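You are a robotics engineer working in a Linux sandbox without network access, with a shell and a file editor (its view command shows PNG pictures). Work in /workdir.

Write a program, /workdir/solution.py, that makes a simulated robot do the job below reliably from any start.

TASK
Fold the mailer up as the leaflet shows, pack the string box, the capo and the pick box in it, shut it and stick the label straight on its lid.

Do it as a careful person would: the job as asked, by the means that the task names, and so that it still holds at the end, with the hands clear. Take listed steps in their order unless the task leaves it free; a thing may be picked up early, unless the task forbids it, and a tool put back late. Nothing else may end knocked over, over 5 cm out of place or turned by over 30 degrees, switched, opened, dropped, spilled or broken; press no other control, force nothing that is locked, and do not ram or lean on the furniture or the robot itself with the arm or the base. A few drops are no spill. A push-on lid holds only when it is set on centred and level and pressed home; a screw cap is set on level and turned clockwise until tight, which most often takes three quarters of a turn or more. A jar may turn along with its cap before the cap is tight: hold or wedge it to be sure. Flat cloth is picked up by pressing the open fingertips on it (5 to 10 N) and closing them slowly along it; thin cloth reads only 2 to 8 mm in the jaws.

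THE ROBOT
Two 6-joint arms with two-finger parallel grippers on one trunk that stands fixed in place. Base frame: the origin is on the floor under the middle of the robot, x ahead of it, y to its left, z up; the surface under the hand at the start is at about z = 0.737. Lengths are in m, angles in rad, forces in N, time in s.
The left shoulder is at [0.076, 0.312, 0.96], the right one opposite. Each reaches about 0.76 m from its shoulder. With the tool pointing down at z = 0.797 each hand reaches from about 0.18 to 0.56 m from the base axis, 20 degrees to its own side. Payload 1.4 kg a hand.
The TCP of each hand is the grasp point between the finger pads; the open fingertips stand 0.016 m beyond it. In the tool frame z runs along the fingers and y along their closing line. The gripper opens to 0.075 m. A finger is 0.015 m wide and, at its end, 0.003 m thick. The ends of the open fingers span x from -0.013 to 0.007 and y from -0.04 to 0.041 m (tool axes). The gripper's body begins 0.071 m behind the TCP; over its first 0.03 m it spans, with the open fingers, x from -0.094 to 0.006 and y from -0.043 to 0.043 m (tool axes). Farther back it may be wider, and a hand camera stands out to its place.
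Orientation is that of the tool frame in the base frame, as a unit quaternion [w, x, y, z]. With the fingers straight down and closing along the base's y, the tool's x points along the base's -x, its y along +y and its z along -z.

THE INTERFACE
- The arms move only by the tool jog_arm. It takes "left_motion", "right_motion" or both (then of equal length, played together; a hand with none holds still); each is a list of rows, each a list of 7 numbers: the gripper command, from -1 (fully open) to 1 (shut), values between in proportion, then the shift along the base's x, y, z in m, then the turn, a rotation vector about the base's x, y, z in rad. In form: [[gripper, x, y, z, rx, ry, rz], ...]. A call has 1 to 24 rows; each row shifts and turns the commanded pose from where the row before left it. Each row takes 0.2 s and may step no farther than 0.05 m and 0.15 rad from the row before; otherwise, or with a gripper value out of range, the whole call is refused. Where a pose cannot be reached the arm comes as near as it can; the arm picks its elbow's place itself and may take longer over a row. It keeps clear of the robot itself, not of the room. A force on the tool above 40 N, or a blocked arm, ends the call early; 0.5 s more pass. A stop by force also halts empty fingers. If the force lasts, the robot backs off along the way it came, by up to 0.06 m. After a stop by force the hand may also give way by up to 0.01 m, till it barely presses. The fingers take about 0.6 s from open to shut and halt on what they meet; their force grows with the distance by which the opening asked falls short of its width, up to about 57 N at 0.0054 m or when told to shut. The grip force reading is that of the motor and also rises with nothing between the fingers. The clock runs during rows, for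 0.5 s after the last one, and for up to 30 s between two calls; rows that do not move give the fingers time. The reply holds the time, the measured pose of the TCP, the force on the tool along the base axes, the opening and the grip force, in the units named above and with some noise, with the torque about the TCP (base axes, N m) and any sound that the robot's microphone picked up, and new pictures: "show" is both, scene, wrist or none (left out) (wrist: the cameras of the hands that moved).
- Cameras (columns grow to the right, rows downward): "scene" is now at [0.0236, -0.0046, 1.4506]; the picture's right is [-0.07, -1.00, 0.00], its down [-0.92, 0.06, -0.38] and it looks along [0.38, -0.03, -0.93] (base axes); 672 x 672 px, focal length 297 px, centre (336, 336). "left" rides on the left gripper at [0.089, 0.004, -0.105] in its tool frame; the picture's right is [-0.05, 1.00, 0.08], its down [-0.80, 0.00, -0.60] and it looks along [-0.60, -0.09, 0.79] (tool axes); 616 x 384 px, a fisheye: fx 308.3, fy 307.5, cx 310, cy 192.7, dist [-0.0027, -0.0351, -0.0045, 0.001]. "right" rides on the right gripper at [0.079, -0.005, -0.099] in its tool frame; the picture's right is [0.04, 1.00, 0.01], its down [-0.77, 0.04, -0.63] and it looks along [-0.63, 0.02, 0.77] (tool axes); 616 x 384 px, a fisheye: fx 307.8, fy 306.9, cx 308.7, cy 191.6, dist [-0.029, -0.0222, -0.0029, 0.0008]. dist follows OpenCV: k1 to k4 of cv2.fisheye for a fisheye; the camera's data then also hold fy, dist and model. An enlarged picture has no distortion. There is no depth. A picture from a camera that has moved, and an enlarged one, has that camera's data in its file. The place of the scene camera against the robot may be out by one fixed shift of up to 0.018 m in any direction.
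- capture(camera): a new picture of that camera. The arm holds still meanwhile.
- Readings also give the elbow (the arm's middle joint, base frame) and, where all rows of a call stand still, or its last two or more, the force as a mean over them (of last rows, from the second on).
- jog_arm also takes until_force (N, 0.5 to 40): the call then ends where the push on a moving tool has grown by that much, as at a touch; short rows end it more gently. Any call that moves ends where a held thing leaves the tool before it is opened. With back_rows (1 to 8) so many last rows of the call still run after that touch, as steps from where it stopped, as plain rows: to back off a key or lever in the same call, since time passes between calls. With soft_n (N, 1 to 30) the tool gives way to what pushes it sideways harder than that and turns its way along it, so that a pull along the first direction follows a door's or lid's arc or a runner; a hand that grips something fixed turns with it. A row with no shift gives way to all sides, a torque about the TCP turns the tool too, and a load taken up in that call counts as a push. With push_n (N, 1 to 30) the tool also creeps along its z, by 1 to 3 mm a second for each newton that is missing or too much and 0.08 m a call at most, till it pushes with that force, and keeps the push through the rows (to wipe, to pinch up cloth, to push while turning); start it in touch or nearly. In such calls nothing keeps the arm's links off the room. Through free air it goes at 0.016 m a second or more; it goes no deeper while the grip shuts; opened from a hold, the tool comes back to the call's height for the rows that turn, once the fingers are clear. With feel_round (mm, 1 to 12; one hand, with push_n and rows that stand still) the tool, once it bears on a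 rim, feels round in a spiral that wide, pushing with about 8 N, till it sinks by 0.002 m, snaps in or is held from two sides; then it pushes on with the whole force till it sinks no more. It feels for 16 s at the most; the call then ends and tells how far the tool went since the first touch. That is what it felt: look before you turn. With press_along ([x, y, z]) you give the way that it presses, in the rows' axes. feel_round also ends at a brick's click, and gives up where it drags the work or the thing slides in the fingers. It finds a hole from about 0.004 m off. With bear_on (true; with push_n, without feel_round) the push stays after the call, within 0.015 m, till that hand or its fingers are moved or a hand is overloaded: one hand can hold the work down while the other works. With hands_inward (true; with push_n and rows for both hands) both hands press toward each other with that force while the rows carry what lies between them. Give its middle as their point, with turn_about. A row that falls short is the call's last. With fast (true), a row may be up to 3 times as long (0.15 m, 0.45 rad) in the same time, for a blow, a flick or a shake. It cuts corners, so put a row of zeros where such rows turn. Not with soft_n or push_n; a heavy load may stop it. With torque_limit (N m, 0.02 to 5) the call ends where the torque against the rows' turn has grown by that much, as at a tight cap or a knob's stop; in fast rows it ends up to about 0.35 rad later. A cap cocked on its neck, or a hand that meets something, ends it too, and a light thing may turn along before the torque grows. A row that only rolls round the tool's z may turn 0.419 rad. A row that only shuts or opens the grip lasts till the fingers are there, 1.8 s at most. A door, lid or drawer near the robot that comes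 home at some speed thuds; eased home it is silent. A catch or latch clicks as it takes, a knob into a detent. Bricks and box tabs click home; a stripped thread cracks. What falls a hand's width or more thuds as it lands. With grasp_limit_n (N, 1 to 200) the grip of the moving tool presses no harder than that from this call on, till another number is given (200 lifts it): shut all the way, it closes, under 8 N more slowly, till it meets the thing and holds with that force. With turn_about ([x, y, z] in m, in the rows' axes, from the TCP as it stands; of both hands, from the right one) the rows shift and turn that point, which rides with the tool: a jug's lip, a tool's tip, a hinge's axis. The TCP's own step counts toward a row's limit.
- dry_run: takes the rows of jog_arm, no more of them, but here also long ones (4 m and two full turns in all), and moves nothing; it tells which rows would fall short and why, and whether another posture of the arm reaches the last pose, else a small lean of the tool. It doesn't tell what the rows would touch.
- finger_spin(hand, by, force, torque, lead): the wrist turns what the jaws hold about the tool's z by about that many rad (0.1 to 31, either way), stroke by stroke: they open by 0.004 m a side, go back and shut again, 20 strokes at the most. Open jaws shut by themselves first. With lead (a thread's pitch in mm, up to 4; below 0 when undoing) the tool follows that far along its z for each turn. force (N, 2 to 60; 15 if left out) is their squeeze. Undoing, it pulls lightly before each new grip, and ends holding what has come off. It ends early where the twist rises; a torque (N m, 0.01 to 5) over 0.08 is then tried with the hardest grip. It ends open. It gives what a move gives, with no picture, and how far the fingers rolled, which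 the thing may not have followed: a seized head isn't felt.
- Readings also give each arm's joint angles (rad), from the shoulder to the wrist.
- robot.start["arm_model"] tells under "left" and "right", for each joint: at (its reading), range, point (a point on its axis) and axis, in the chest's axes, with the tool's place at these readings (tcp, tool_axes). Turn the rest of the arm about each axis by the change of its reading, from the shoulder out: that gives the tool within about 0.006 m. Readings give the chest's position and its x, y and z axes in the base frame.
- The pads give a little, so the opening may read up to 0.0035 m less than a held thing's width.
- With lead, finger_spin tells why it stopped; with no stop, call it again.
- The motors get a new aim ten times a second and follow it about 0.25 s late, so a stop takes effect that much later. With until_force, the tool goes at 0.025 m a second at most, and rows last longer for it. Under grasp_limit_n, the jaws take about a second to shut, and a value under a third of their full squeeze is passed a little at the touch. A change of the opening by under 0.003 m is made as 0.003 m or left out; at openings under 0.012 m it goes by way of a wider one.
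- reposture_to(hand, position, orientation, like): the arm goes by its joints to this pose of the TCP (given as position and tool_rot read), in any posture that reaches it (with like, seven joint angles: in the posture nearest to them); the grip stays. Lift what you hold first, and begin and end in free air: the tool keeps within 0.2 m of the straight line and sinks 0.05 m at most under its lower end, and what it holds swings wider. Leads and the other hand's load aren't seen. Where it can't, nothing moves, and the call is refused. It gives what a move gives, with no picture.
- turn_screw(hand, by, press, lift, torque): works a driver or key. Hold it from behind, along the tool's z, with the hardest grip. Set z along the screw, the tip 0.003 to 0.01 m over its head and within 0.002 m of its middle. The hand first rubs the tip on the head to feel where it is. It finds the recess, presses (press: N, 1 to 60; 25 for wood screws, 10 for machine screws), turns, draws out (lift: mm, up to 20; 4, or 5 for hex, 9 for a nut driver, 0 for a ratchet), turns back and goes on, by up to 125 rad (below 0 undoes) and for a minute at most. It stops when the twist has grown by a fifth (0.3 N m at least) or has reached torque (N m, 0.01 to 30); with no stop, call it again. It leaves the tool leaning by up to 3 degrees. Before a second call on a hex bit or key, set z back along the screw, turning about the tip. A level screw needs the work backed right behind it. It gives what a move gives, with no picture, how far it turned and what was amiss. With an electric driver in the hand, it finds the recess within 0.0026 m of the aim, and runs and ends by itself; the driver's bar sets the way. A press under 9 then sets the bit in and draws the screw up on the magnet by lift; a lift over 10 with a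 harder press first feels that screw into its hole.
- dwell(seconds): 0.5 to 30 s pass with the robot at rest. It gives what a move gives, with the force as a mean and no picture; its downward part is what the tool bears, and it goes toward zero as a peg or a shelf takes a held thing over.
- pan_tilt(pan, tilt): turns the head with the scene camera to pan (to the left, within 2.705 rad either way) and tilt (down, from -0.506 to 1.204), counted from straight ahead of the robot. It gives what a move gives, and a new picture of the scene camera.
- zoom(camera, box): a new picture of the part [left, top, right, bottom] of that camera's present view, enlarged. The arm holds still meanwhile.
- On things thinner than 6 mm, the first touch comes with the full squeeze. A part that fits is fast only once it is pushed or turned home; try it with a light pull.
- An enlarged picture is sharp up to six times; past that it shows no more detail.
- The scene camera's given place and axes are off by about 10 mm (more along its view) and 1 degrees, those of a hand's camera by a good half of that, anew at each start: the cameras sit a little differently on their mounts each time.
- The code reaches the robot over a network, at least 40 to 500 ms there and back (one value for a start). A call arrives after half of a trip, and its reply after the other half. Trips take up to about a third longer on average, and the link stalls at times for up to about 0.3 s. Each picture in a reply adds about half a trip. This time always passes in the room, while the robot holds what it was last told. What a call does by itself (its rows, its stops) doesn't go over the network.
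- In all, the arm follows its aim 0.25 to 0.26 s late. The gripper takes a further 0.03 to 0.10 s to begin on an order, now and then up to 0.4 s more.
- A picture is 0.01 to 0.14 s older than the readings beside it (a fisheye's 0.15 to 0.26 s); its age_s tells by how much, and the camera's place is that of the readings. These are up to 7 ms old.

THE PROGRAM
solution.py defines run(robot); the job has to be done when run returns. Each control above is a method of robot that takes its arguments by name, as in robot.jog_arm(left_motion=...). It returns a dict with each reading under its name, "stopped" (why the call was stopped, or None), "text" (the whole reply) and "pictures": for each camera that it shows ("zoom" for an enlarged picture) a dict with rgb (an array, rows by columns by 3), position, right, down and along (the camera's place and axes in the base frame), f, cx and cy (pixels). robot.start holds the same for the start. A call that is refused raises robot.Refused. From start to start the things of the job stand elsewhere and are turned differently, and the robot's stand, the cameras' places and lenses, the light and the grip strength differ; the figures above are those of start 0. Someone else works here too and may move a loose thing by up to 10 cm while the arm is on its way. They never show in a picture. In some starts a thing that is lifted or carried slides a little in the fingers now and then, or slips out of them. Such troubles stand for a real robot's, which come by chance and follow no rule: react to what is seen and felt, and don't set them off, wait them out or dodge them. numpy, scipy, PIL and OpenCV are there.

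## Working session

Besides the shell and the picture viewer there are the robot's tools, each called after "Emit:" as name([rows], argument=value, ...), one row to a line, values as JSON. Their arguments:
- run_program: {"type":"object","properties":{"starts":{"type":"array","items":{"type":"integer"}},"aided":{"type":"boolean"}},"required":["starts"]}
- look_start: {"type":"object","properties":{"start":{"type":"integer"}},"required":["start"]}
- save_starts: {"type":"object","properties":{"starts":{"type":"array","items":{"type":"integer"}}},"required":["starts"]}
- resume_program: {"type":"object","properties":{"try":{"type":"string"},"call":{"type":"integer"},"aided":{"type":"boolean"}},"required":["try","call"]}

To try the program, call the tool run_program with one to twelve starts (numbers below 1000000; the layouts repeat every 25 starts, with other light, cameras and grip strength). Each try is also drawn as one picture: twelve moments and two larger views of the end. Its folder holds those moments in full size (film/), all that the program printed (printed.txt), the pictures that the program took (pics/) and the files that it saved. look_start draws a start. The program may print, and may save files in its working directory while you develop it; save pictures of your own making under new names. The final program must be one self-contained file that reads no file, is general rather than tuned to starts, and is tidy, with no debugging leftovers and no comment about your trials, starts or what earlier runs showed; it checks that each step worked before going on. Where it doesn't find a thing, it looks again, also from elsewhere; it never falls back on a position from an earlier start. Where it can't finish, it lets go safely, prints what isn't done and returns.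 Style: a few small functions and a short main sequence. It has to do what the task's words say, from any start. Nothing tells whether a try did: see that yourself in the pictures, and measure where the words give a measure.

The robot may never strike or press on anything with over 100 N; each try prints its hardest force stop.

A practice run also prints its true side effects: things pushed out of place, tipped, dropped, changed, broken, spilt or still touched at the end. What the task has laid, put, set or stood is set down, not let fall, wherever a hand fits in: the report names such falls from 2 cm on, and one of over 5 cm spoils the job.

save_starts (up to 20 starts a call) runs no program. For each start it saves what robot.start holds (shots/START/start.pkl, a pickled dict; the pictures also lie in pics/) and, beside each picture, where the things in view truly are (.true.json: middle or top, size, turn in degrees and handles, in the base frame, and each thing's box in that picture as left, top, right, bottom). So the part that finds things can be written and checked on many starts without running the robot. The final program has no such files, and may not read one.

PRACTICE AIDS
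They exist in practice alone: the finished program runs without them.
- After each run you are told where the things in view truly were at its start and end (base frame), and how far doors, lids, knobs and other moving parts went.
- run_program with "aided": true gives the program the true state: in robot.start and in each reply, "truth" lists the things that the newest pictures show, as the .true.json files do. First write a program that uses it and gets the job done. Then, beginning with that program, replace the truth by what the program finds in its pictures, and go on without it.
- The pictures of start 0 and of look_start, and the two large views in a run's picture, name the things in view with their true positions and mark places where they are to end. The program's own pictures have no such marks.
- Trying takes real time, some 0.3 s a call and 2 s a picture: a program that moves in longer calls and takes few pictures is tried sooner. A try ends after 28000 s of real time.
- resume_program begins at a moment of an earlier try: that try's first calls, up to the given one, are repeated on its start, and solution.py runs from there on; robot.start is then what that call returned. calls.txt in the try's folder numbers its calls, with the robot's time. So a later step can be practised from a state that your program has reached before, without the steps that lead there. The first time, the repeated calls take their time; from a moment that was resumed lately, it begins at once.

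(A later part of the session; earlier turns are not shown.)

```bash
cd /workdir; ls -R runs/004_start0; cat runs/004_start0/printed.txt | head -80; cat runs/004_start0/calls.txt
```

```text
runs/004_start0:
calls.txt
film
film.png
pics
printed.txt
solution.py

runs/004_start0/film:
00_0s.png
01_0s.png
02_0s.png
03_4s.png
04_4s.png
05_4s.png
06_4s.png
07_4s.png
08_4s.png
09_5s.png
10_5s.png
11_5s.png

runs/004_start0/pics:
000_left.json
000_left.png
000_right.json
000_right.png
000_scene.json
000_scene.png
002_scene.json
002_scene.png
003_zoom.json
003_zoom.png
004_zoom.json
004_zoom.png
005_zoom.json
005_zoom.png
006_zoom.json
006_zoom.png
007_zoom.json
007_zoom.png
008_zoom.json
008_zoom.png
009_zoom.json
009_zoom.png
010_zoom.json
010_zoom.png
t: 2.4
left_position: [0.2509, 0.4922, 1.0356]
left_tool_rot: [0.002, -0.003, 1.0, 0.009]
left_wrist_force: [-0.7, -0.5, -0.7]
left_wrist_torque: [0.01, 0.0, -0.01]
left_finger_gap: 0.075
left_finger_force: 0.0
left_joint angles: [-0.681, 0.129, 0.0, 1.464, 1.534, 1.583, -0.675]
left_elbow: [0.1019, 0.3339, 1.222]
left hand out of reach, approached as far as the arm can: row 9 (row 9: joint 4 at its end (1 is at the shoulder); short by 0.006 m and 0.0 rad)
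right_position: [0.254, -0.3728, 1.034]
right_tool_rot: [0.001, -0.001, 1.0, -0.006]
right_wrist_force: [-0.2, 0.3, 0.2]
right_wrist_torque: [-0.02, 0.04, 0.03]
right_finger_gap: 0.075
right_finger_force: 0.1
right_joint angles: [-0.29, -0.073, 0.0, 1.681, 1.529, 1.581, -0.291]
right_elbow: [0.0612, -0.2999, 1.2231]
right hand out of reach, approached as far as the arm can: row 9 (row 9: joint 4 at its end (1 is at the shoulder); short by 0.024 m and 0.0 rad)
left joints allow a turn about the tool's z of: [1.396, -2.967]
right joints allow a turn about the tool's z of: [1.396, -0.698]
chest position: [0.0001, 0.0, 0.9601]
chest axes: [[1.0, -0.0001, 0.0], [0.0001, 1.0, 0.0], [0.0, 0.0, 1.0]]
head pan, tilt: [-0.066, 1.182]
t: 3.6
left_position: [0.251, 0.4921, 1.0355]
left_tool_rot: [0.002, -0.003, 1.0, 0.009]
left_wrist_force: [1.2, -0.2, 0.2]
left_wrist_torque: [-0.03, 0.01, -0.01]
left_finger_gap: 0.075
left_finger_force: 0.0
left_joint angles: [-0.679, 0.129, 0.0, 1.464, 1.534, 1.581, -0.675]
left_elbow: [0.1019, 0.3339, 1.222]
right_position: [0.2536, -0.3732, 1.0341]
right_tool_rot: [0.001, 0.0, 1.0, -0.006]
right_wrist_force: [-0.7, 1.2, 0.0]
right_wrist_torque: [-0.02, -0.01, -0.02]
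right_finger_gap: 0.075
right_finger_force: 0.0
right_joint angles: [-0.291, -0.073, 0.0, 1.681, 1.531, 1.581, -0.291]
right_elbow: [0.0612, -0.2999, 1.2231]
chest position: [0.0001, 0.0, 0.9601]
chest axes: [[1.0, 0.0, 0.0], [0.0, 1.0, 0.0], [0.0, 0.0, 1.0]]
head pan, tilt: [0.002, 1.002]
dict_keys(['stopped', 'text', 't', 'left_position', 'left_tool_rot', 'left_wrist_force', 'left_wrist_torque', 'left_finger_gap', 'left_finger_force', 'left_joint angles', 'left_elbow', 'right_position', 'right_tool_rot', 'right_wrist_force', 'right_wrist_torque', 'right_finger_gap', 'right_finger_force', 'right_joint angles', 'right_elbow', 'chest position', 'chest axes', 'head pan, tilt', 'truth', 'pictures'])
3.36 times; it has an f, cx and cy of its own
{'position': array([4.1400e-02, 2.0000e-04, 1.4648e+00]), 'right': array([ 0.0017, -1.    ,  0.    ]), 'down': array([-0.8421, -0.0014, -0.5393]), 'along': array([ 0.5393,  0.0009, -0.8421]), 'f': 998.5, 'cx': 457.0, 'cy': 826.6, 'age_s': 0.051} (672, 672, 3)
6.72 times; it has an f, cx and cy of its own
{'position': array([4.1400e-02, 2.0000e-04, 1.4648e+00]), 'right': array([ 0.0017, -1.    ,  0.    ]), 'down': array([-0.8421, -0.0015, -0.5393]), 'along': array([ 0.5393,  0.0009, -0.8421]), 'f': 1997.0, 'cx': 779.5, 'cy': 1451.5, 'age_s': 0.048} (672, 672, 3)
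6.72 times; it has an f, cx and cy of its own
{'position': array([4.1400e-02, 2.0000e-04, 1.4648e+00]), 'right': array([ 0.0017, -1.    ,  0.    ]), 'down': array([-0.8421, -0.0015, -0.5393]), 'along': array([ 0.5393,  0.0009, -0.8421]), 'f': 1997.0, 'cx': 241.9, 'cy': 1451.5, 'age_s': 0.054} (672, 672, 3)
6.72 times; it has an f, cx and cy of its own
{'position': array([4.1400e-02, 2.0000e-04, 1.4648e+00]), 'right': array([ 0.0017, -1.    ,  0.    ]), 'down': array([-0.8421, -0.0015, -0.5393]), 'along': array([ 0.5393,  0.0009, -0.8421]), 'f': 1997.0, 'cx': 779.5, 'cy': 1115.5, 'age_s': 0.051} (672, 672, 3)
6.72 times; it has an f, cx and cy of its own
{'position': array([4.1400e-02, 2.0000e-04, 1.4648e+00]), 'right': array([ 0.0017, -1.    ,  0.    ]), 'down': array([-0.8421, -0.0015, -0.5393]), 'along': array([ 0.5393,  0.0009, -0.8421]), 'f': 1997.0, 'cx': 241.9, 'cy': 1115.5, 'age_s': 0.038} (672, 672, 3)
2.80 times; it has an f, cx and cy of its own
{'position': array([4.1400e-02, 2.0000e-04, 1.4648e+00]), 'right': array([ 0.0017, -1.    ,  0.    ]), 'down': array([-0.8421, -0.0015, -0.5393]), 'along': array([ 0.5393,  0.0009, -0.8421]), 'f': 832.1, 'cx': 324.8, 'cy': 212.8, 'age_s': 0.045} (672, 672, 3)
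5.60 times; it has an f, cx and cy of its own
{'position': array([4.1400e-02, 2.0000e-04, 1.4648e+00]), 'right': array([ 0.0017, -1.    ,  0.    ]), 'down': array([-0.8421, -0.0015, -0.5393]), 'along': array([ 0.5393,  0.0009, -0.8421]), 'f': 1664.2, 'cx': -470.4, 'cy': 425.6, 'age_s': 0.052} (672, 672, 3)
5.60 times; it has an f, cx and cy of its own
{'position': array([4.1400e-02, 2.0000e-04, 1.4648e+00]), 'right': array([ 0.0017, -1.    ,  0.    ]), 'down': array([-0.8421, -0.0015, -0.5393]), 'along': array([ 0.5393,  0.0009, -0.8421]), 'f': 1664.2, 'cx': 1041.6, 'cy': 313.6, 'age_s': 0.026} (672, 672, 3)
1 2.4 s jog_arm
2 3.6 s pan_tilt
3 3.7 s zoom
4 3.8 s zoom
5 4.0 s zoom
6 4.1 s zoom
7 4.2 s zoom
8 4.3 s zoom
9 4.5 s zoom
10 4.6 s zoom
```

View /workdir/runs/004_start0/film.png

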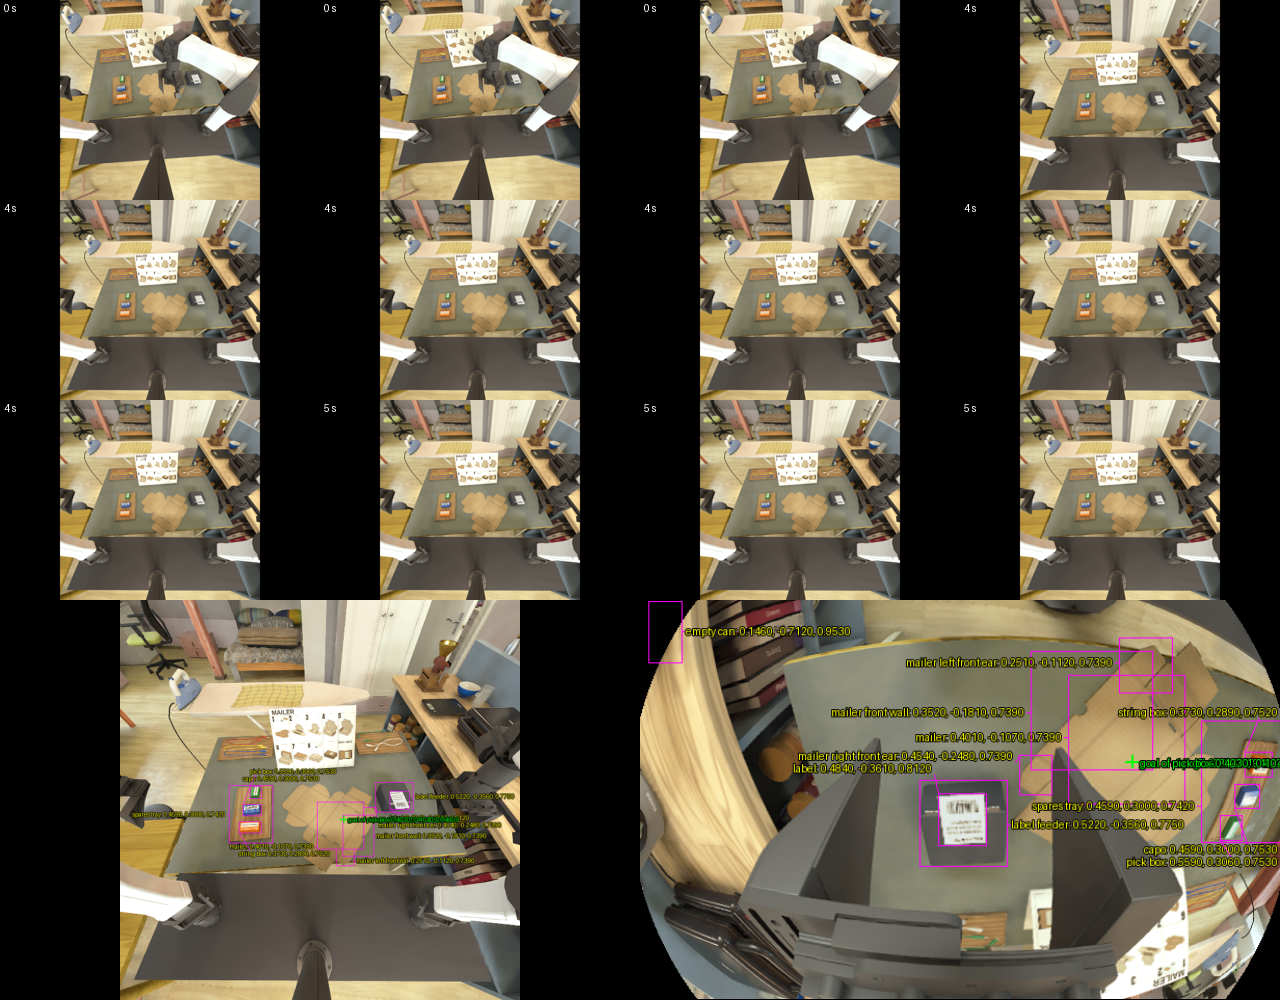

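View /workdir/runs/004_start0/pics/002_scene.png

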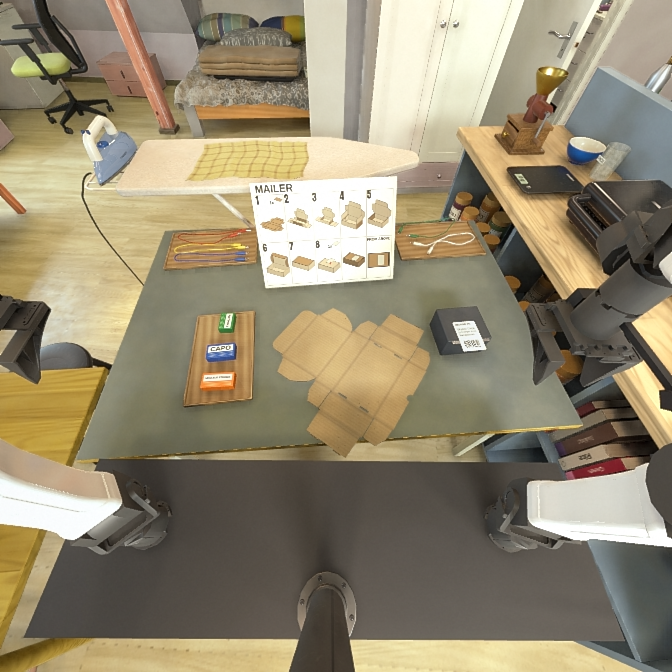

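View /workdir/runs/004_start0/pics/003_zoom.png

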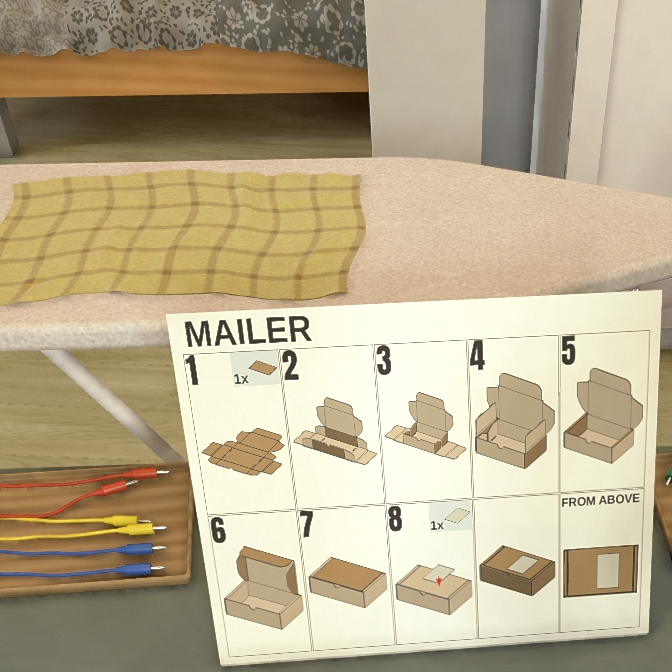

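View /workdir/runs/004_start0/pics/008_zoom.png

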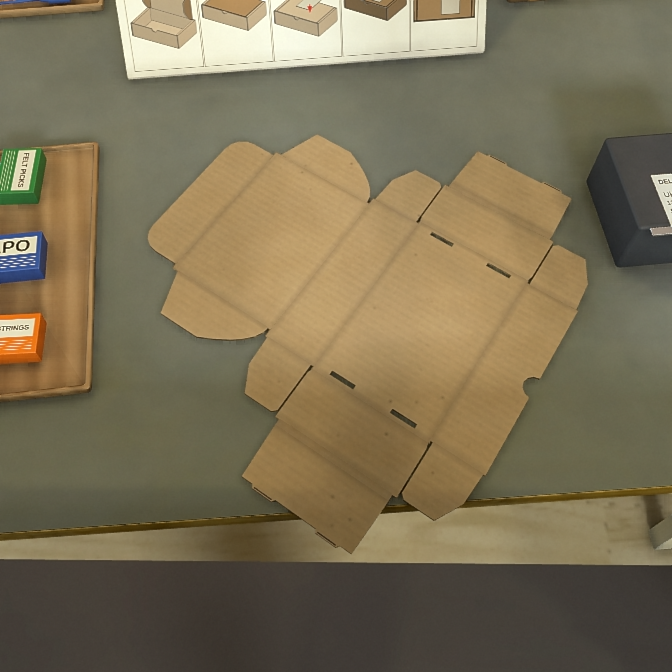

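```bash
cd /workdir; cat > solution.py <<'E'
import numpy as np
from PIL import Image
def run(robot):
    s=robot.start
    L=np.array([0.25,0.5,1.0])-s['left_position']; R=np.array([0.25,-0.45,1.0])-s['right_position']
    n=12
    r=robot.jog_arm(left_motion=[[-1,*(L/n),0,0,0]]*n,right_motion=[[-1,*(R/n),0,0,0]]*n)
    r=robot.pan_tilt(pan=0,tilt=1.0)
    for box in [[250,175,330,255],[320,172,400,252],[255,220,330,295],[320,215,400,295],[420,290,500,370],[180,300,280,410],[340,310,420,390],[300,380,400,470]]:
        z=robot.zoom(camera='scene',box=box)
    import json
    json.dump(r['truth'],open('truth.json','w'))
    # right-hand camera near the feeder
    for i in range(1):
        r=robot.jog_arm(right_motion=[[-1,0.01,0.008,-0.006,0,0,0]]*12,show='wrist')
        print(r['text'])
        z=robot.zoom(camera='right',box=[200,50,420,300])
E
```

```text
(no output)
```

Emit:
run_program(starts=[0], aided=true)

```text
start 0: the program ran to its end; ended at 8 s after 12 calls; force stops 0; side effects: none; picture: runs/005_start0/film.png
truly, at the start (base frame, m): mailer middle [0.401, -0.107, 0.739], turned -34.0 degrees; string box middle [0.373, 0.289, 0.752], turned -86.0 degrees; mailer inside top [0.403, -0.104, 0.74], turned -34.0 degrees; capo middle [0.459, 0.3, 0.753], turned -82.0 degrees; pick box middle [0.559, 0.306, 0.753], turned -177.0 degrees; label middle [0.484, -0.361, 0.812], turned -83.0 degrees; mailer left front ear middle [0.251, -0.112, 0.739], turned to -0.0 degrees (shut 90.0, open 0.0); mailer left outer wall middle [0.296, -0.037, 0.739], turned to 0.0 degrees (shut 90.0, open 0.0); mailer left wall top middle [0.27, -0.02, 0.739], turned to 0.0 degrees (shut 90.0, open 0.0); mailer left inner wall middle [0.245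, -0.003, 0.739], turned to 0.0 degrees (shut 90.0, open 0.0); mailer front wall middle [0.352, -0.181, 0.739], turned to 0.0 degrees (shut 90.0, open 0.0); mailer left back ear middle [0.348, 0.034, 0.739], turned to 0.0 degrees (shut 90.0, open 0.0); mailer back wall middle [0.45, -0.033, 0.739], turned to -0.0 degrees (shut 90.0, open 0.0); mailer left lid wing middle [0.41, 0.101, 0.739], turned to 0.0 degrees (shut 90.0, open 0.0); mailer right front ear middle [0.454, -0.248, 0.739], turned to -0.0 degrees (shut 90.0, open 0.0); black player clock key middle [0.105, 0.75, 0.788], slid to -0.0 (shut 0.0, open 0.003)
truly, at the end (base frame, m): mailer middle [0.401, -0.107, 0.739], turned -34.0 degrees; string box middle [0.373, 0.289, 0.752], turned -86.0 degrees; mailer inside top [0.403, -0.104, 0.74], turned -34.0 degrees; capo middle [0.459, 0.3, 0.753], turned -82.0 degrees; pick box middle [0.559, 0.306, 0.753], turned -177.0 degrees; label middle [0.484, -0.361, 0.812], turned -83.0 degrees; label feeder middle [0.522, -0.356, 0.775], turned -83.0 degrees; mailer right front ear middle [0.454, -0.248, 0.739], turned to -0.0 degrees (shut 90.0, open 0.0); mailer front wall middle [0.352, -0.181, 0.739], turned to 0.0 degrees (shut 90.0, open 0.0); mailer right outer wall middle [0.506, -0.177, 0.739], turned to 0.0 degrees (shut 90.0, open 0.0); mailer right wall top middle [0.532, -0.194, 0.739], turned to 0.0 degrees (shut 90.0, open 0.0); mailer right inner wall middle [0.557, -0.21, 0.739], turned to 0.0 degrees (shut 90.0, open 0.0); mailer left front ear middle [0.251, -0.112, 0.739], turned to -0.0 degrees (shut 90.0, open 0.0); black player clock key middle [0.105, 0.75, 0.788], slid to -0.0 (shut 0.0, open 0.003); mailer right back ear middle [0.551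, -0.101, 0.739], turned to 0.0 degrees (shut 90.0, open 0.0); clock reset key middle [0.047, 0.74, 0.785], slid to -0.0 (shut 0.0, open 0.003)
truly, parts that move: mailer left front ear turns from 90 (shut) to 0 (open) degrees: -0 at the start, -0 to -0 on the way, -0 at the end; mailer left outer wall turns from 90 (shut) to 0 (open) degrees: 0 at the start, 0 to 0 on the way, 0 at the end; mailer left wall top turns from 90 (shut) to 0 (open) degrees: 0 at the start, 0 to 0 on the way, 0 at the end; mailer left inner wall turns from 90 (shut) to 0 (open) degrees: 0 at the start, 0 to 0 on the way, 0 at the end; mailer front wall turns from 90 (shut) to 0 (open) degrees: 0 at the start, 0 to 0 on the way, 0 at the end; mailer left back ear turns from 90 (shut) to 0 (open) degrees: 0 at the start, 0 to 0 on the way, 0 at the end; mailer back wall turns from 90 (shut) to 0 (open) degrees: -0 at the start, -0 to -0 on the way, -0 at the end; mailer left lid wing turns from 90 (shut) to 0 (open) degrees: 0 at the start, 0 to 0 on the way, 0 at the end
t: 8.3
left_position: [0.2509, 0.4986, 1.0017]
left_tool_rot: [0.002, -0.002, 1.0, 0.009]
left_wrist_force: [0.2, -1.0, 0.6]
left_wrist_torque: [-0.01, 0.02, 0.06]
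left_finger_gap: 0.075
left_finger_force: 0.0
left_joint angles: [-0.696, 0.126, 0.0, 1.606, 1.398, 1.581, -0.693]
left_elbow: [0.1009, 0.3339, 1.222]
right_position: [0.3676, -0.3546, 0.9287]
right_tool_rot: [-0.001, 0.0, 1.0, -0.001]
right_wrist_force: [-0.5, 0.6, -0.4]
right_wrist_torque: [-0.02, -0.01, 0.01]
right_finger_gap: 0.075
right_finger_force: 0.0
right_joint angles: [-0.154, 0.337, 0.0, 1.635, 1.171, 1.573, -0.152]
right_elbow: [0.1661, -0.316, 1.209]
right joints allow a turn about the tool's z of: [2.269, -1.92]
chest position: [0.0001, 0.0, 0.9601]
chest axes: [[1.0, 0.0, 0.0], [0.0, 1.0, 0.0], [0.0, 0.0, 1.0]]
head pan, tilt: [0.0, 1.0]
```

```bash
cd /workdir; cat > mont.py <<'E'
import sys
from PIL import Image
def mont(files,out,cols=2,w=None):
    ims=[Image.open(f).convert('RGB') for f in files]
    if w: ims=[i.resize((w,int(i.height*w/i.width)),Image.LANCZOS) for i in ims]
    W=max(i.width for i in ims);H=max(i.height for i in ims)
    rows=(len(ims)+cols-1)//cols
    M=Image.new('RGB',(W*cols,H*rows))
    for k,i in enumerate(ims): M.paste(i,((k%cols)*W,(k//cols)*H))
    M.save(out)
if __name__=='__main__':
    mont(sys.argv[4:],sys.argv[1],int(sys.argv[2]),int(sys.argv[3]) or None)
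E
P=runs/005_start0/pics; ls $P runs/005_start0; python3 mont.py /tmp/a.png 2 0 $P/00[3456]_zoom.png;  python3 mont.py /tmp/b.png 2 0 $P/007_zoom.png $P/009_zoom.png $P/010_zoom.png $P/012_zoom.png
```

```text
runs/005_start0:
calls.txt
film
film.png
pics
printed.txt
solution.py
truth.json

runs/005_start0/pics:
000_left.json
000_left.png
000_right.json
000_right.png
000_scene.json
000_scene.png
002_scene.json
002_scene.png
003_zoom.json
003_zoom.png
004_zoom.json
004_zoom.png
005_zoom.json
005_zoom.png
006_zoom.json
006_zoom.png
007_zoom.json
007_zoom.png
008_zoom.json
008_zoom.png
009_zoom.json
009_zoom.png
010_zoom.json
010_zoom.png
011_right.json
011_right.png
012_zoom.json
012_zoom.png
```

View /tmp/a.png

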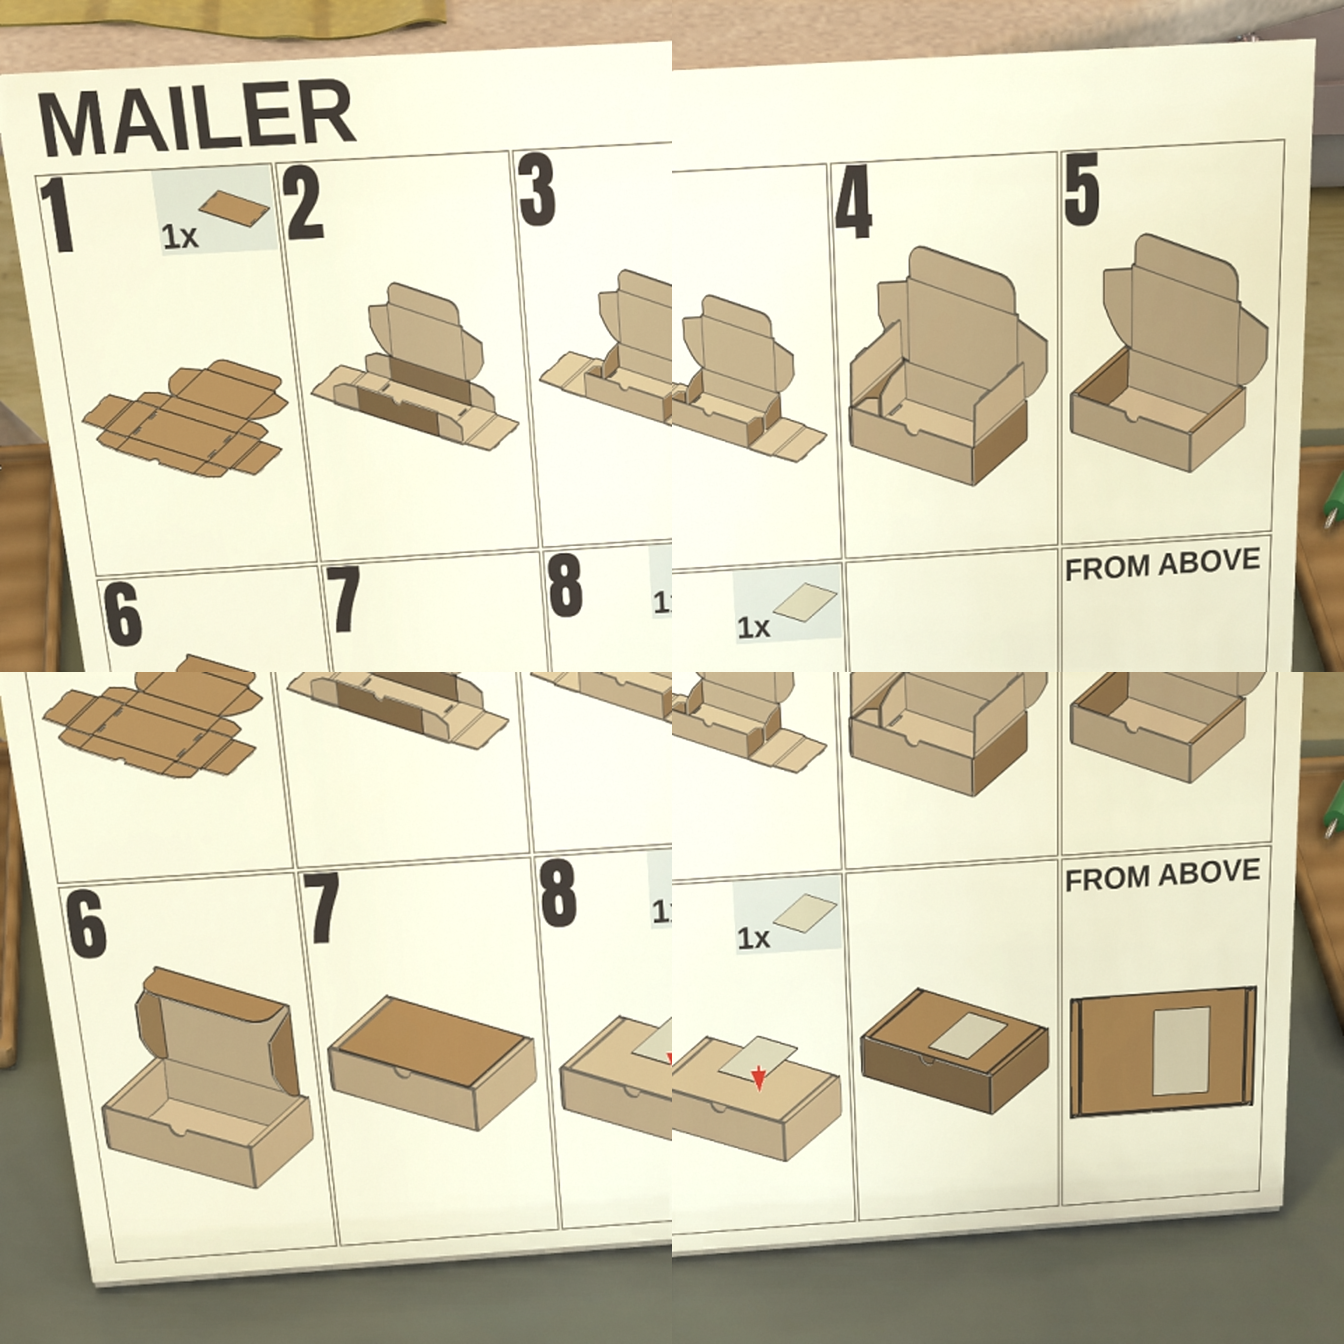

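View /tmp/b.png

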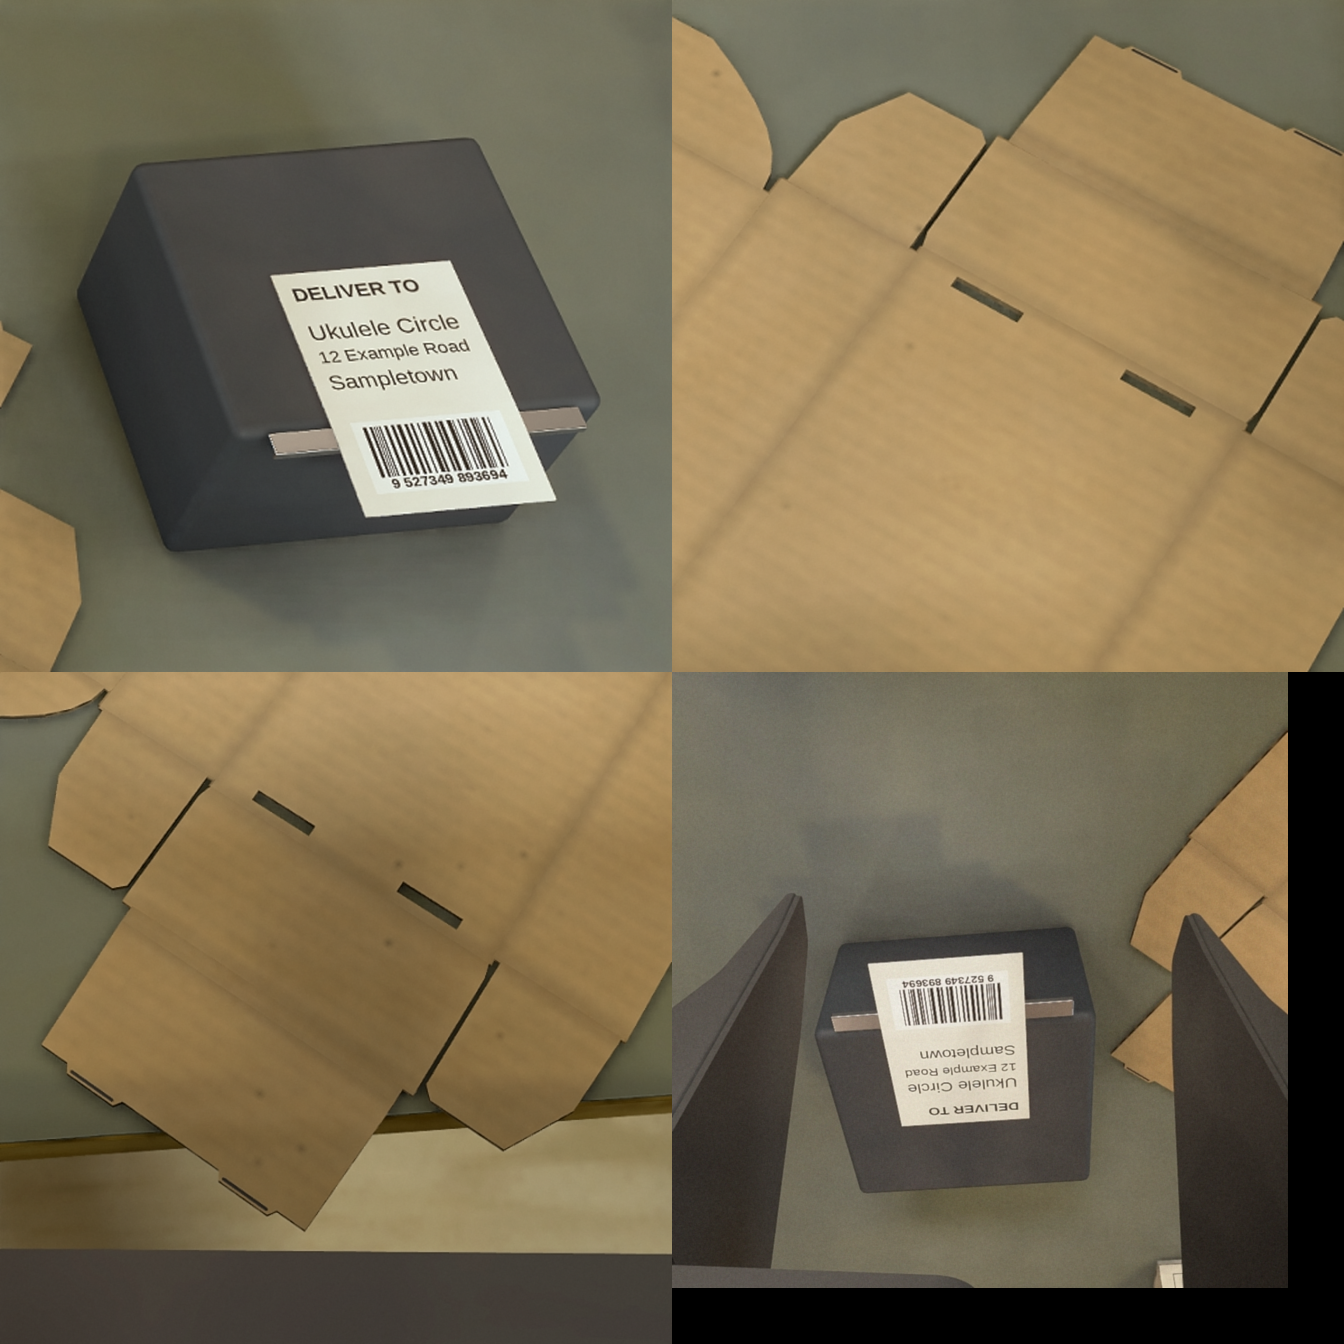

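```bash
cd /workdir; cat > solution.py <<'E'
import numpy as np, pickle
def run(robot):
    s=robot.start
    L=np.array([0.22,0.5,1.0])-s['left_position']; R=np.array([0.22,-0.45,1.0])-s['right_position']
    n=14
    r=robot.jog_arm(left_motion=[[-1,*(L/n),0,0,0]]*n,right_motion=[[-1,*(R/n),0,0,0]]*n)
    r=robot.pan_tilt(pan=0,tilt=1.0)
    out=[r]
    out.append(robot.zoom(camera='scene',box=[186,220,486,520]))
    out.append(robot.zoom(camera='scene',box=[216,110,456,350]))
    pickle.dump(out,open('obs.pkl','wb'))
E
```

```text
(no output)
```

Emit:
run_program(starts=[1,2,3,4,5,6,7,8,9,10,11,12], aided=true)

```text
start 1: the program ran to its end; ended at 5 s after 4 calls; force stops 0; side effects: none; picture: runs/006_start1/film.png
truly, at the start (base frame, m): mailer middle [0.498, 0.035, 0.74], turned 36.0 degrees; string box middle [0.445, 0.419, 0.753], turned -82.0 degrees; mailer inside top [0.496, 0.038, 0.741], turned 36.0 degrees; capo middle [0.532, 0.436, 0.754], turned -79.0 degrees; pick box middle [0.627, 0.438, 0.753], turned -5.0 degrees; label middle [0.649, -0.198, 0.813], turned -86.0 degrees; mailer left inner wall middle [0.346, -0.075, 0.74], turned to -0.0 degrees (shut 90.0, open 0.0); mailer left wall top middle [0.371, -0.057, 0.74], turned to 0.0 degrees (shut 90.0, open 0.0); mailer left back ear middle [0.348, 0.034, 0.74], turned to 0.0 degrees (shut 90.0, open 0.0); mailer left outer wall middle [0.396, -0.039, 0.74], turned to -0.0 degrees (shut 90.0, open 0.0); mailer left lid wing middle [0.307, 0.116, 0.74], turned to 0.0 degrees (shut 90.0, open 0.0); mailer tuck flap middle [0.346, 0.246, 0.74], turned to 0.0 degrees (shut 90.0, open 0.0); mailer left front ear middle [0.45, -0.108, 0.74], turned to -0.0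 degrees (shut 90.0, open 0.0); mailer lid middle [0.395, 0.178, 0.74], turned to -0.0 degrees (shut 90.0, open 0.0); mailer back wall middle [0.446, 0.107, 0.74], turned to -0.0 degrees (shut 90.0, open 0.0); mailer right lid wing middle [0.481, 0.242, 0.74], turned to 0.0 degrees (shut 90.0, open 0.0)
truly, at the end (base frame, m): mailer middle [0.498, 0.035, 0.74], turned 36.0 degrees; string box middle [0.445, 0.419, 0.753], turned -82.0 degrees; mailer inside top [0.496, 0.038, 0.741], turned 36.0 degrees; capo middle [0.532, 0.436, 0.754], turned -79.0 degrees; pick box middle [0.627, 0.438, 0.753], turned -5.0 degrees; label middle [0.649, -0.198, 0.813], turned -86.0 degrees; empty can middle [0.266, -0.671, 0.956], turned -169.0 degrees; empty can middle [0.35, -0.655, 0.956], turned -169.0 degrees; black player clock key middle [0.192, 0.771, 0.787], slid to -0.0 (shut 0.0, open 0.003); chess clock middle [0.135, 0.774, 0.752], turned 177.0 degrees; mailer tuck flap middle [0.346, 0.246, 0.74], turned to 0.0 degrees (shut 90.0, open 0.0); spares tray middle [0.532, 0.436, 0.744], turned -79.0 degrees; mailer lid middle [0.395, 0.178, 0.74], turned to -0.0 degrees (shut 90.0, open 0.0); mailer right lid wing middle [0.481, 0.242, 0.74], turned to 0.0 degrees (shut 90.0, open 0.0)
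truly, parts that move: mailer left inner wall turns from 90 (shut) to 0 (open) degrees: -0 at the start, -0 to -0 on the way, -0 at the end; mailer left wall top turns from 90 (shut) to 0 (open) degrees: 0 at the start, 0 to 0 on the way, 0 at the end; mailer left back ear turns from 90 (shut) to 0 (open) degrees: 0 at the start, 0 to 0 on the way, 0 at the end; mailer left outer wall turns from 90 (shut) to 0 (open) degrees: -0 at the start, -0 to -0 on the way, -0 at the end; mailer left lid wing turns from 90 (shut) to 0 (open) degrees: 0 at the start, 0 to 0 on the way, 0 at the end; mailer tuck flap turns from 90 (shut) to 0 (open) degrees: 0 at the start, 0 to 0 on the way, 0 at the end; mailer left front ear turns from 90 (shut) to 0 (open) degrees: -0 at the start, -0 to -0 on the way, -0 at the end; mailer lid turns from 90 (shut) to 0 (open) degrees: -0 at the start, -0 to -0 on the way, -0 at the end

start 2: the program ran to its end; ended at 6 s after 4 calls; force stops 0; side effects: none; picture: runs/006_start2/film.png
truly, at the start (base frame, m): mailer middle [0.359, 0.099, 0.748], turned -66.0 degrees; string box middle [0.312, 0.398, 0.762], turned -82.0 degrees; mailer inside top [0.363, 0.101, 0.749], turned -66.0 degrees; capo middle [0.39, 0.413, 0.762], turned -79.0 degrees; pick box middle [0.471, 0.404, 0.762], turned 101.0 degrees; label middle [0.503, -0.22, 0.821], turned -81.0 degrees; spares tray middle [0.39, 0.413, 0.752], turned -79.0 degrees; mailer left inner wall middle [0.282, 0.27, 0.748], turned to 0.0 degrees (shut 90.0, open 0.0); mailer left wall top middle [0.294, 0.242, 0.748], turned to 0.0 degrees (shut 90.0, open 0.0); mailer left back ear middle [0.389, 0.247, 0.748], turned to 0.0 degrees (shut 90.0, open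 0.0); mailer left outer wall middle [0.307, 0.214, 0.748], turned to 0.0 degrees (shut 90.0, open 0.0); mailer left lid wing middle [0.477, 0.27, 0.748], turned to 0.0 degrees (shut 90.0, open 0.0); label feeder middle [0.541, -0.214, 0.784], turned -81.0 degrees; mailer left front ear middle [0.229, 0.174, 0.748], turned to -0.0 degrees (shut 90.0, open 0.0); mailer back wall middle [0.44, 0.136, 0.748], turned to -0.0 degrees (shut 90.0, open 0.0); mailer right front ear middle [0.329, -0.048, 0.748], turned to -0.0 degrees (shut 90.0, open 0.0)
truly, at the end (base frame, m): mailer middle [0.359, 0.099, 0.748], turned -66.0 degrees; string box middle [0.312, 0.398, 0.762], turned -82.0 degrees; mailer inside top [0.363, 0.101, 0.749], turned -66.0 degrees; capo middle [0.39, 0.413, 0.762], turned -79.0 degrees; pick box middle [0.471, 0.404, 0.762], turned 101.0 degrees; label middle [0.503, -0.22, 0.821], turned -81.0 degrees; empty can middle [0.21, -0.656, 0.96], turned -169.0 degrees; empty can middle [0.127, -0.672, 0.96], turned -169.0 degrees; spares tray middle [0.39, 0.413, 0.752], turned -79.0 degrees; mailer left inner wall middle [0.282, 0.27, 0.748], turned to 0.0 degrees (shut 90.0, open 0.0); mailer left wall top middle [0.294, 0.242, 0.748], turned to 0.0 degrees (shut 90.0, open 0.0); mailer left outer wall middle [0.307, 0.214, 0.748], turned to 0.0 degrees (shut 90.0, open 0.0); mailer left back ear middle [0.389, 0.247, 0.748], turned to 0.0 degrees (shut 90.0, open 0.0); mailer left front ear middle [0.229, 0.174, 0.748], turned to -0.0 degrees (shut 90.0, open 0.0); mailer left lid wing middle [0.477, 0.27, 0.748], turned to 0.0 degrees (shut 90.0, open 0.0); chess clock middle [-0.065, 0.744, 0.76], turned -177.0 degrees
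truly, parts that move: mailer left inner wall turns from 90 (shut) to 0 (open) degrees: 0 at the start, 0 to 0 on the way, 0 at the end; mailer left wall top turns from 90 (shut) to 0 (open) degrees: 0 at the start, 0 to 0 on the way, 0 at the end; mailer left back ear turns from 90 (shut) to 0 (open) degrees: 0 at the start, 0 to 0 on the way, 0 at the end; mailer left outer wall turns from 90 (shut) to 0 (open) degrees: 0 at the start, 0 to 0 on the way, 0 at the end; mailer left lid wing turns from 90 (shut) to 0 (open) degrees: 0 at the start, 0 to 0 on the way, 0 at the end; mailer left front ear turns from 90 (shut) to 0 (open) degrees: -0 at the start, -0 to -0 on the way, -0 at the end; mailer back wall turns from 90 (shut) to 0 (open) degrees: -0 at the start, -0 to -0 on the way, -0 at the end; mailer right front ear turns from 90 (shut) to 0 (open) degrees: -0 at the start, -0 to -0 on the way, -0 at the end

start 3: the program ran to its end; ended at 5 s after 4 calls; force stops 0; side effects: none; picture: runs/006_start3/film.png
truly, at the start (base frame, m): mailer middle [0.443, 0.141, 0.745], turned -94.0 degrees; string box middle [0.322, 0.443, 0.757], turned -77.0 degrees; mailer inside top [0.447, 0.141, 0.746], turned -94.0 degrees; capo middle [0.409, 0.468, 0.76], turned -74.0 degrees; pick box middle [0.505, 0.491, 0.759], turned 2.0 degrees; label middle [0.565, -0.142, 0.818], turned -80.0 degrees; mailer right front ear middle [0.346, 0.026, 0.745], turned to -0.0 degrees (shut 90.0, open 0.0); mailer left front ear middle [0.364, 0.269, 0.745], turned to -0.0 degrees (shut 90.0, open 0.0); mailer left inner wall middle [0.456, 0.328, 0.745], turned to 0.0 degrees (shut 90.0, open 0.0); mailer left wall top middle [0.454, 0.298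, 0.745], turned to 0.0 degrees (shut 90.0, open 0.0); spares tray middle [0.409, 0.468, 0.749], turned -74.0 degrees; mailer front wall middle [0.354, 0.148, 0.745], turned to 0.0 degrees (shut 90.0, open 0.0); mailer left outer wall middle [0.452, 0.267, 0.745], turned to 0.0 degrees (shut 90.0, open 0.0); mailer right outer wall middle [0.434, 0.016, 0.745], turned to 0.0 degrees (shut 90.0, open 0.0); mailer right wall top middle [0.431, -0.015, 0.745], turned to 0.0 degrees (shut 90.0, open 0.0); mailer right inner wall middle [0.429, -0.045, 0.745], turned to 0.0 degrees (shut 90.0, open 0.0)
truly, at the end (base frame, m): mailer middle [0.443, 0.141, 0.745], turned -94.0 degrees; string box middle [0.322, 0.443, 0.757], turned -77.0 degrees; mailer inside top [0.447, 0.141, 0.746], turned -94.0 degrees; capo middle [0.409, 0.468, 0.76], turned -74.0 degrees; pick box middle [0.505, 0.491, 0.759], turned 2.0 degrees; label middle [0.565, -0.142, 0.818], turned -80.0 degrees; empty can middle [0.284, -0.597, 0.965], turned -166.0 degrees; empty can middle [0.202, -0.617, 0.965], turned -166.0 degrees; spares tray middle [0.409, 0.468, 0.749], turned -74.0 degrees; mailer left front ear middle [0.364, 0.269, 0.745], turned to -0.0 degrees (shut 90.0, open 0.0); mailer left inner wall middle [0.456, 0.328, 0.745], turned to 0.0 degrees (shut 90.0, open 0.0); mailer left wall top middle [0.454, 0.298, 0.745], turned to 0.0 degrees (shut 90.0, open 0.0); mailer left outer wall middle [0.452, 0.267, 0.745], turned to 0.0 degrees (shut 90.0, open 0.0)
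truly, parts that move: mailer right front ear turns from 90 (shut) to 0 (open) degrees: -0 at the start, -0 to -0 on the way, -0 at the end; mailer left front ear turns from 90 (shut) to 0 (open) degrees: -0 at the start, -0 to -0 on the way, -0 at the end; mailer left inner wall turns from 90 (shut) to 0 (open) degrees: 0 at the start, 0 to 0 on the way, 0 at the end; mailer left wall top turns from 90 (shut) to 0 (open) degrees: 0 at the start, 0 to 0 on the way, 0 at the end; mailer front wall turns from 90 (shut) to 0 (open) degrees: 0 at the start, 0 to 0 on the way, 0 at the end; mailer left outer wall turns from 90 (shut) to 0 (open) degrees: 0 at the start, 0 to 0 on the way, 0 at the end; mailer right outer wall turns from 90 (shut) to 0 (open) degrees: 0 at the start, 0 to 0 on the way, 0 at the end; mailer right wall top turns from 90 (shut) to 0 (open) degrees: 0 at the start, 0 to 0 on the way, 0 at the end

start 4: the program ran to its end; ended at 6 s after 4 calls; force stops 0; side effects: none; picture: runs/006_start4/film.png
truly, at the start (base frame, m): mailer middle [0.393, -0.197, 0.746], turned -73.0 degrees; string box middle [0.425, 0.146, 0.759], turned -107.0 degrees; mailer inside top [0.397, -0.196, 0.748], turned -73.0 degrees; capo middle [0.508, 0.126, 0.76], turned -103.0 degrees; pick box middle [0.589, 0.133, 0.76], turned -28.0 degrees; label middle [0.329, -0.477, 0.82], turned -108.0 degrees; mailer right front ear middle [0.345, -0.339, 0.746], turned to -0.0 degrees (shut 90.0, open 0.0); mailer right outer wall middle [0.43, -0.317, 0.746], turned to 0.0 degrees (shut 90.0, open 0.0); mailer front wall middle [0.308, -0.223, 0.746], turned to 0.0 degrees (shut 90.0, open 0.0); mailer right wall top middle [0.439,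 -0.347, 0.746], turned to 0.0 degrees (shut 90.0, open 0.0); mailer right inner wall middle [0.447, -0.376, 0.746], turned to 0.0 degrees (shut 90.0, open 0.0); mailer right back ear middle [0.512, -0.288, 0.746], turned to 0.0 degrees (shut 90.0, open 0.0); clock reset key middle [0.234, 0.614, 0.788], slid to -0.0 (shut 0.0, open 0.003); label feeder middle [0.365, -0.489, 0.782], turned -108.0 degrees; black player clock key middle [0.287, 0.629, 0.79], slid to -0.0 (shut 0.0, open 0.003); white player clock key middle [0.182, 0.6, 0.79], slid to -0.0 (shut 0.0, open 0.003)
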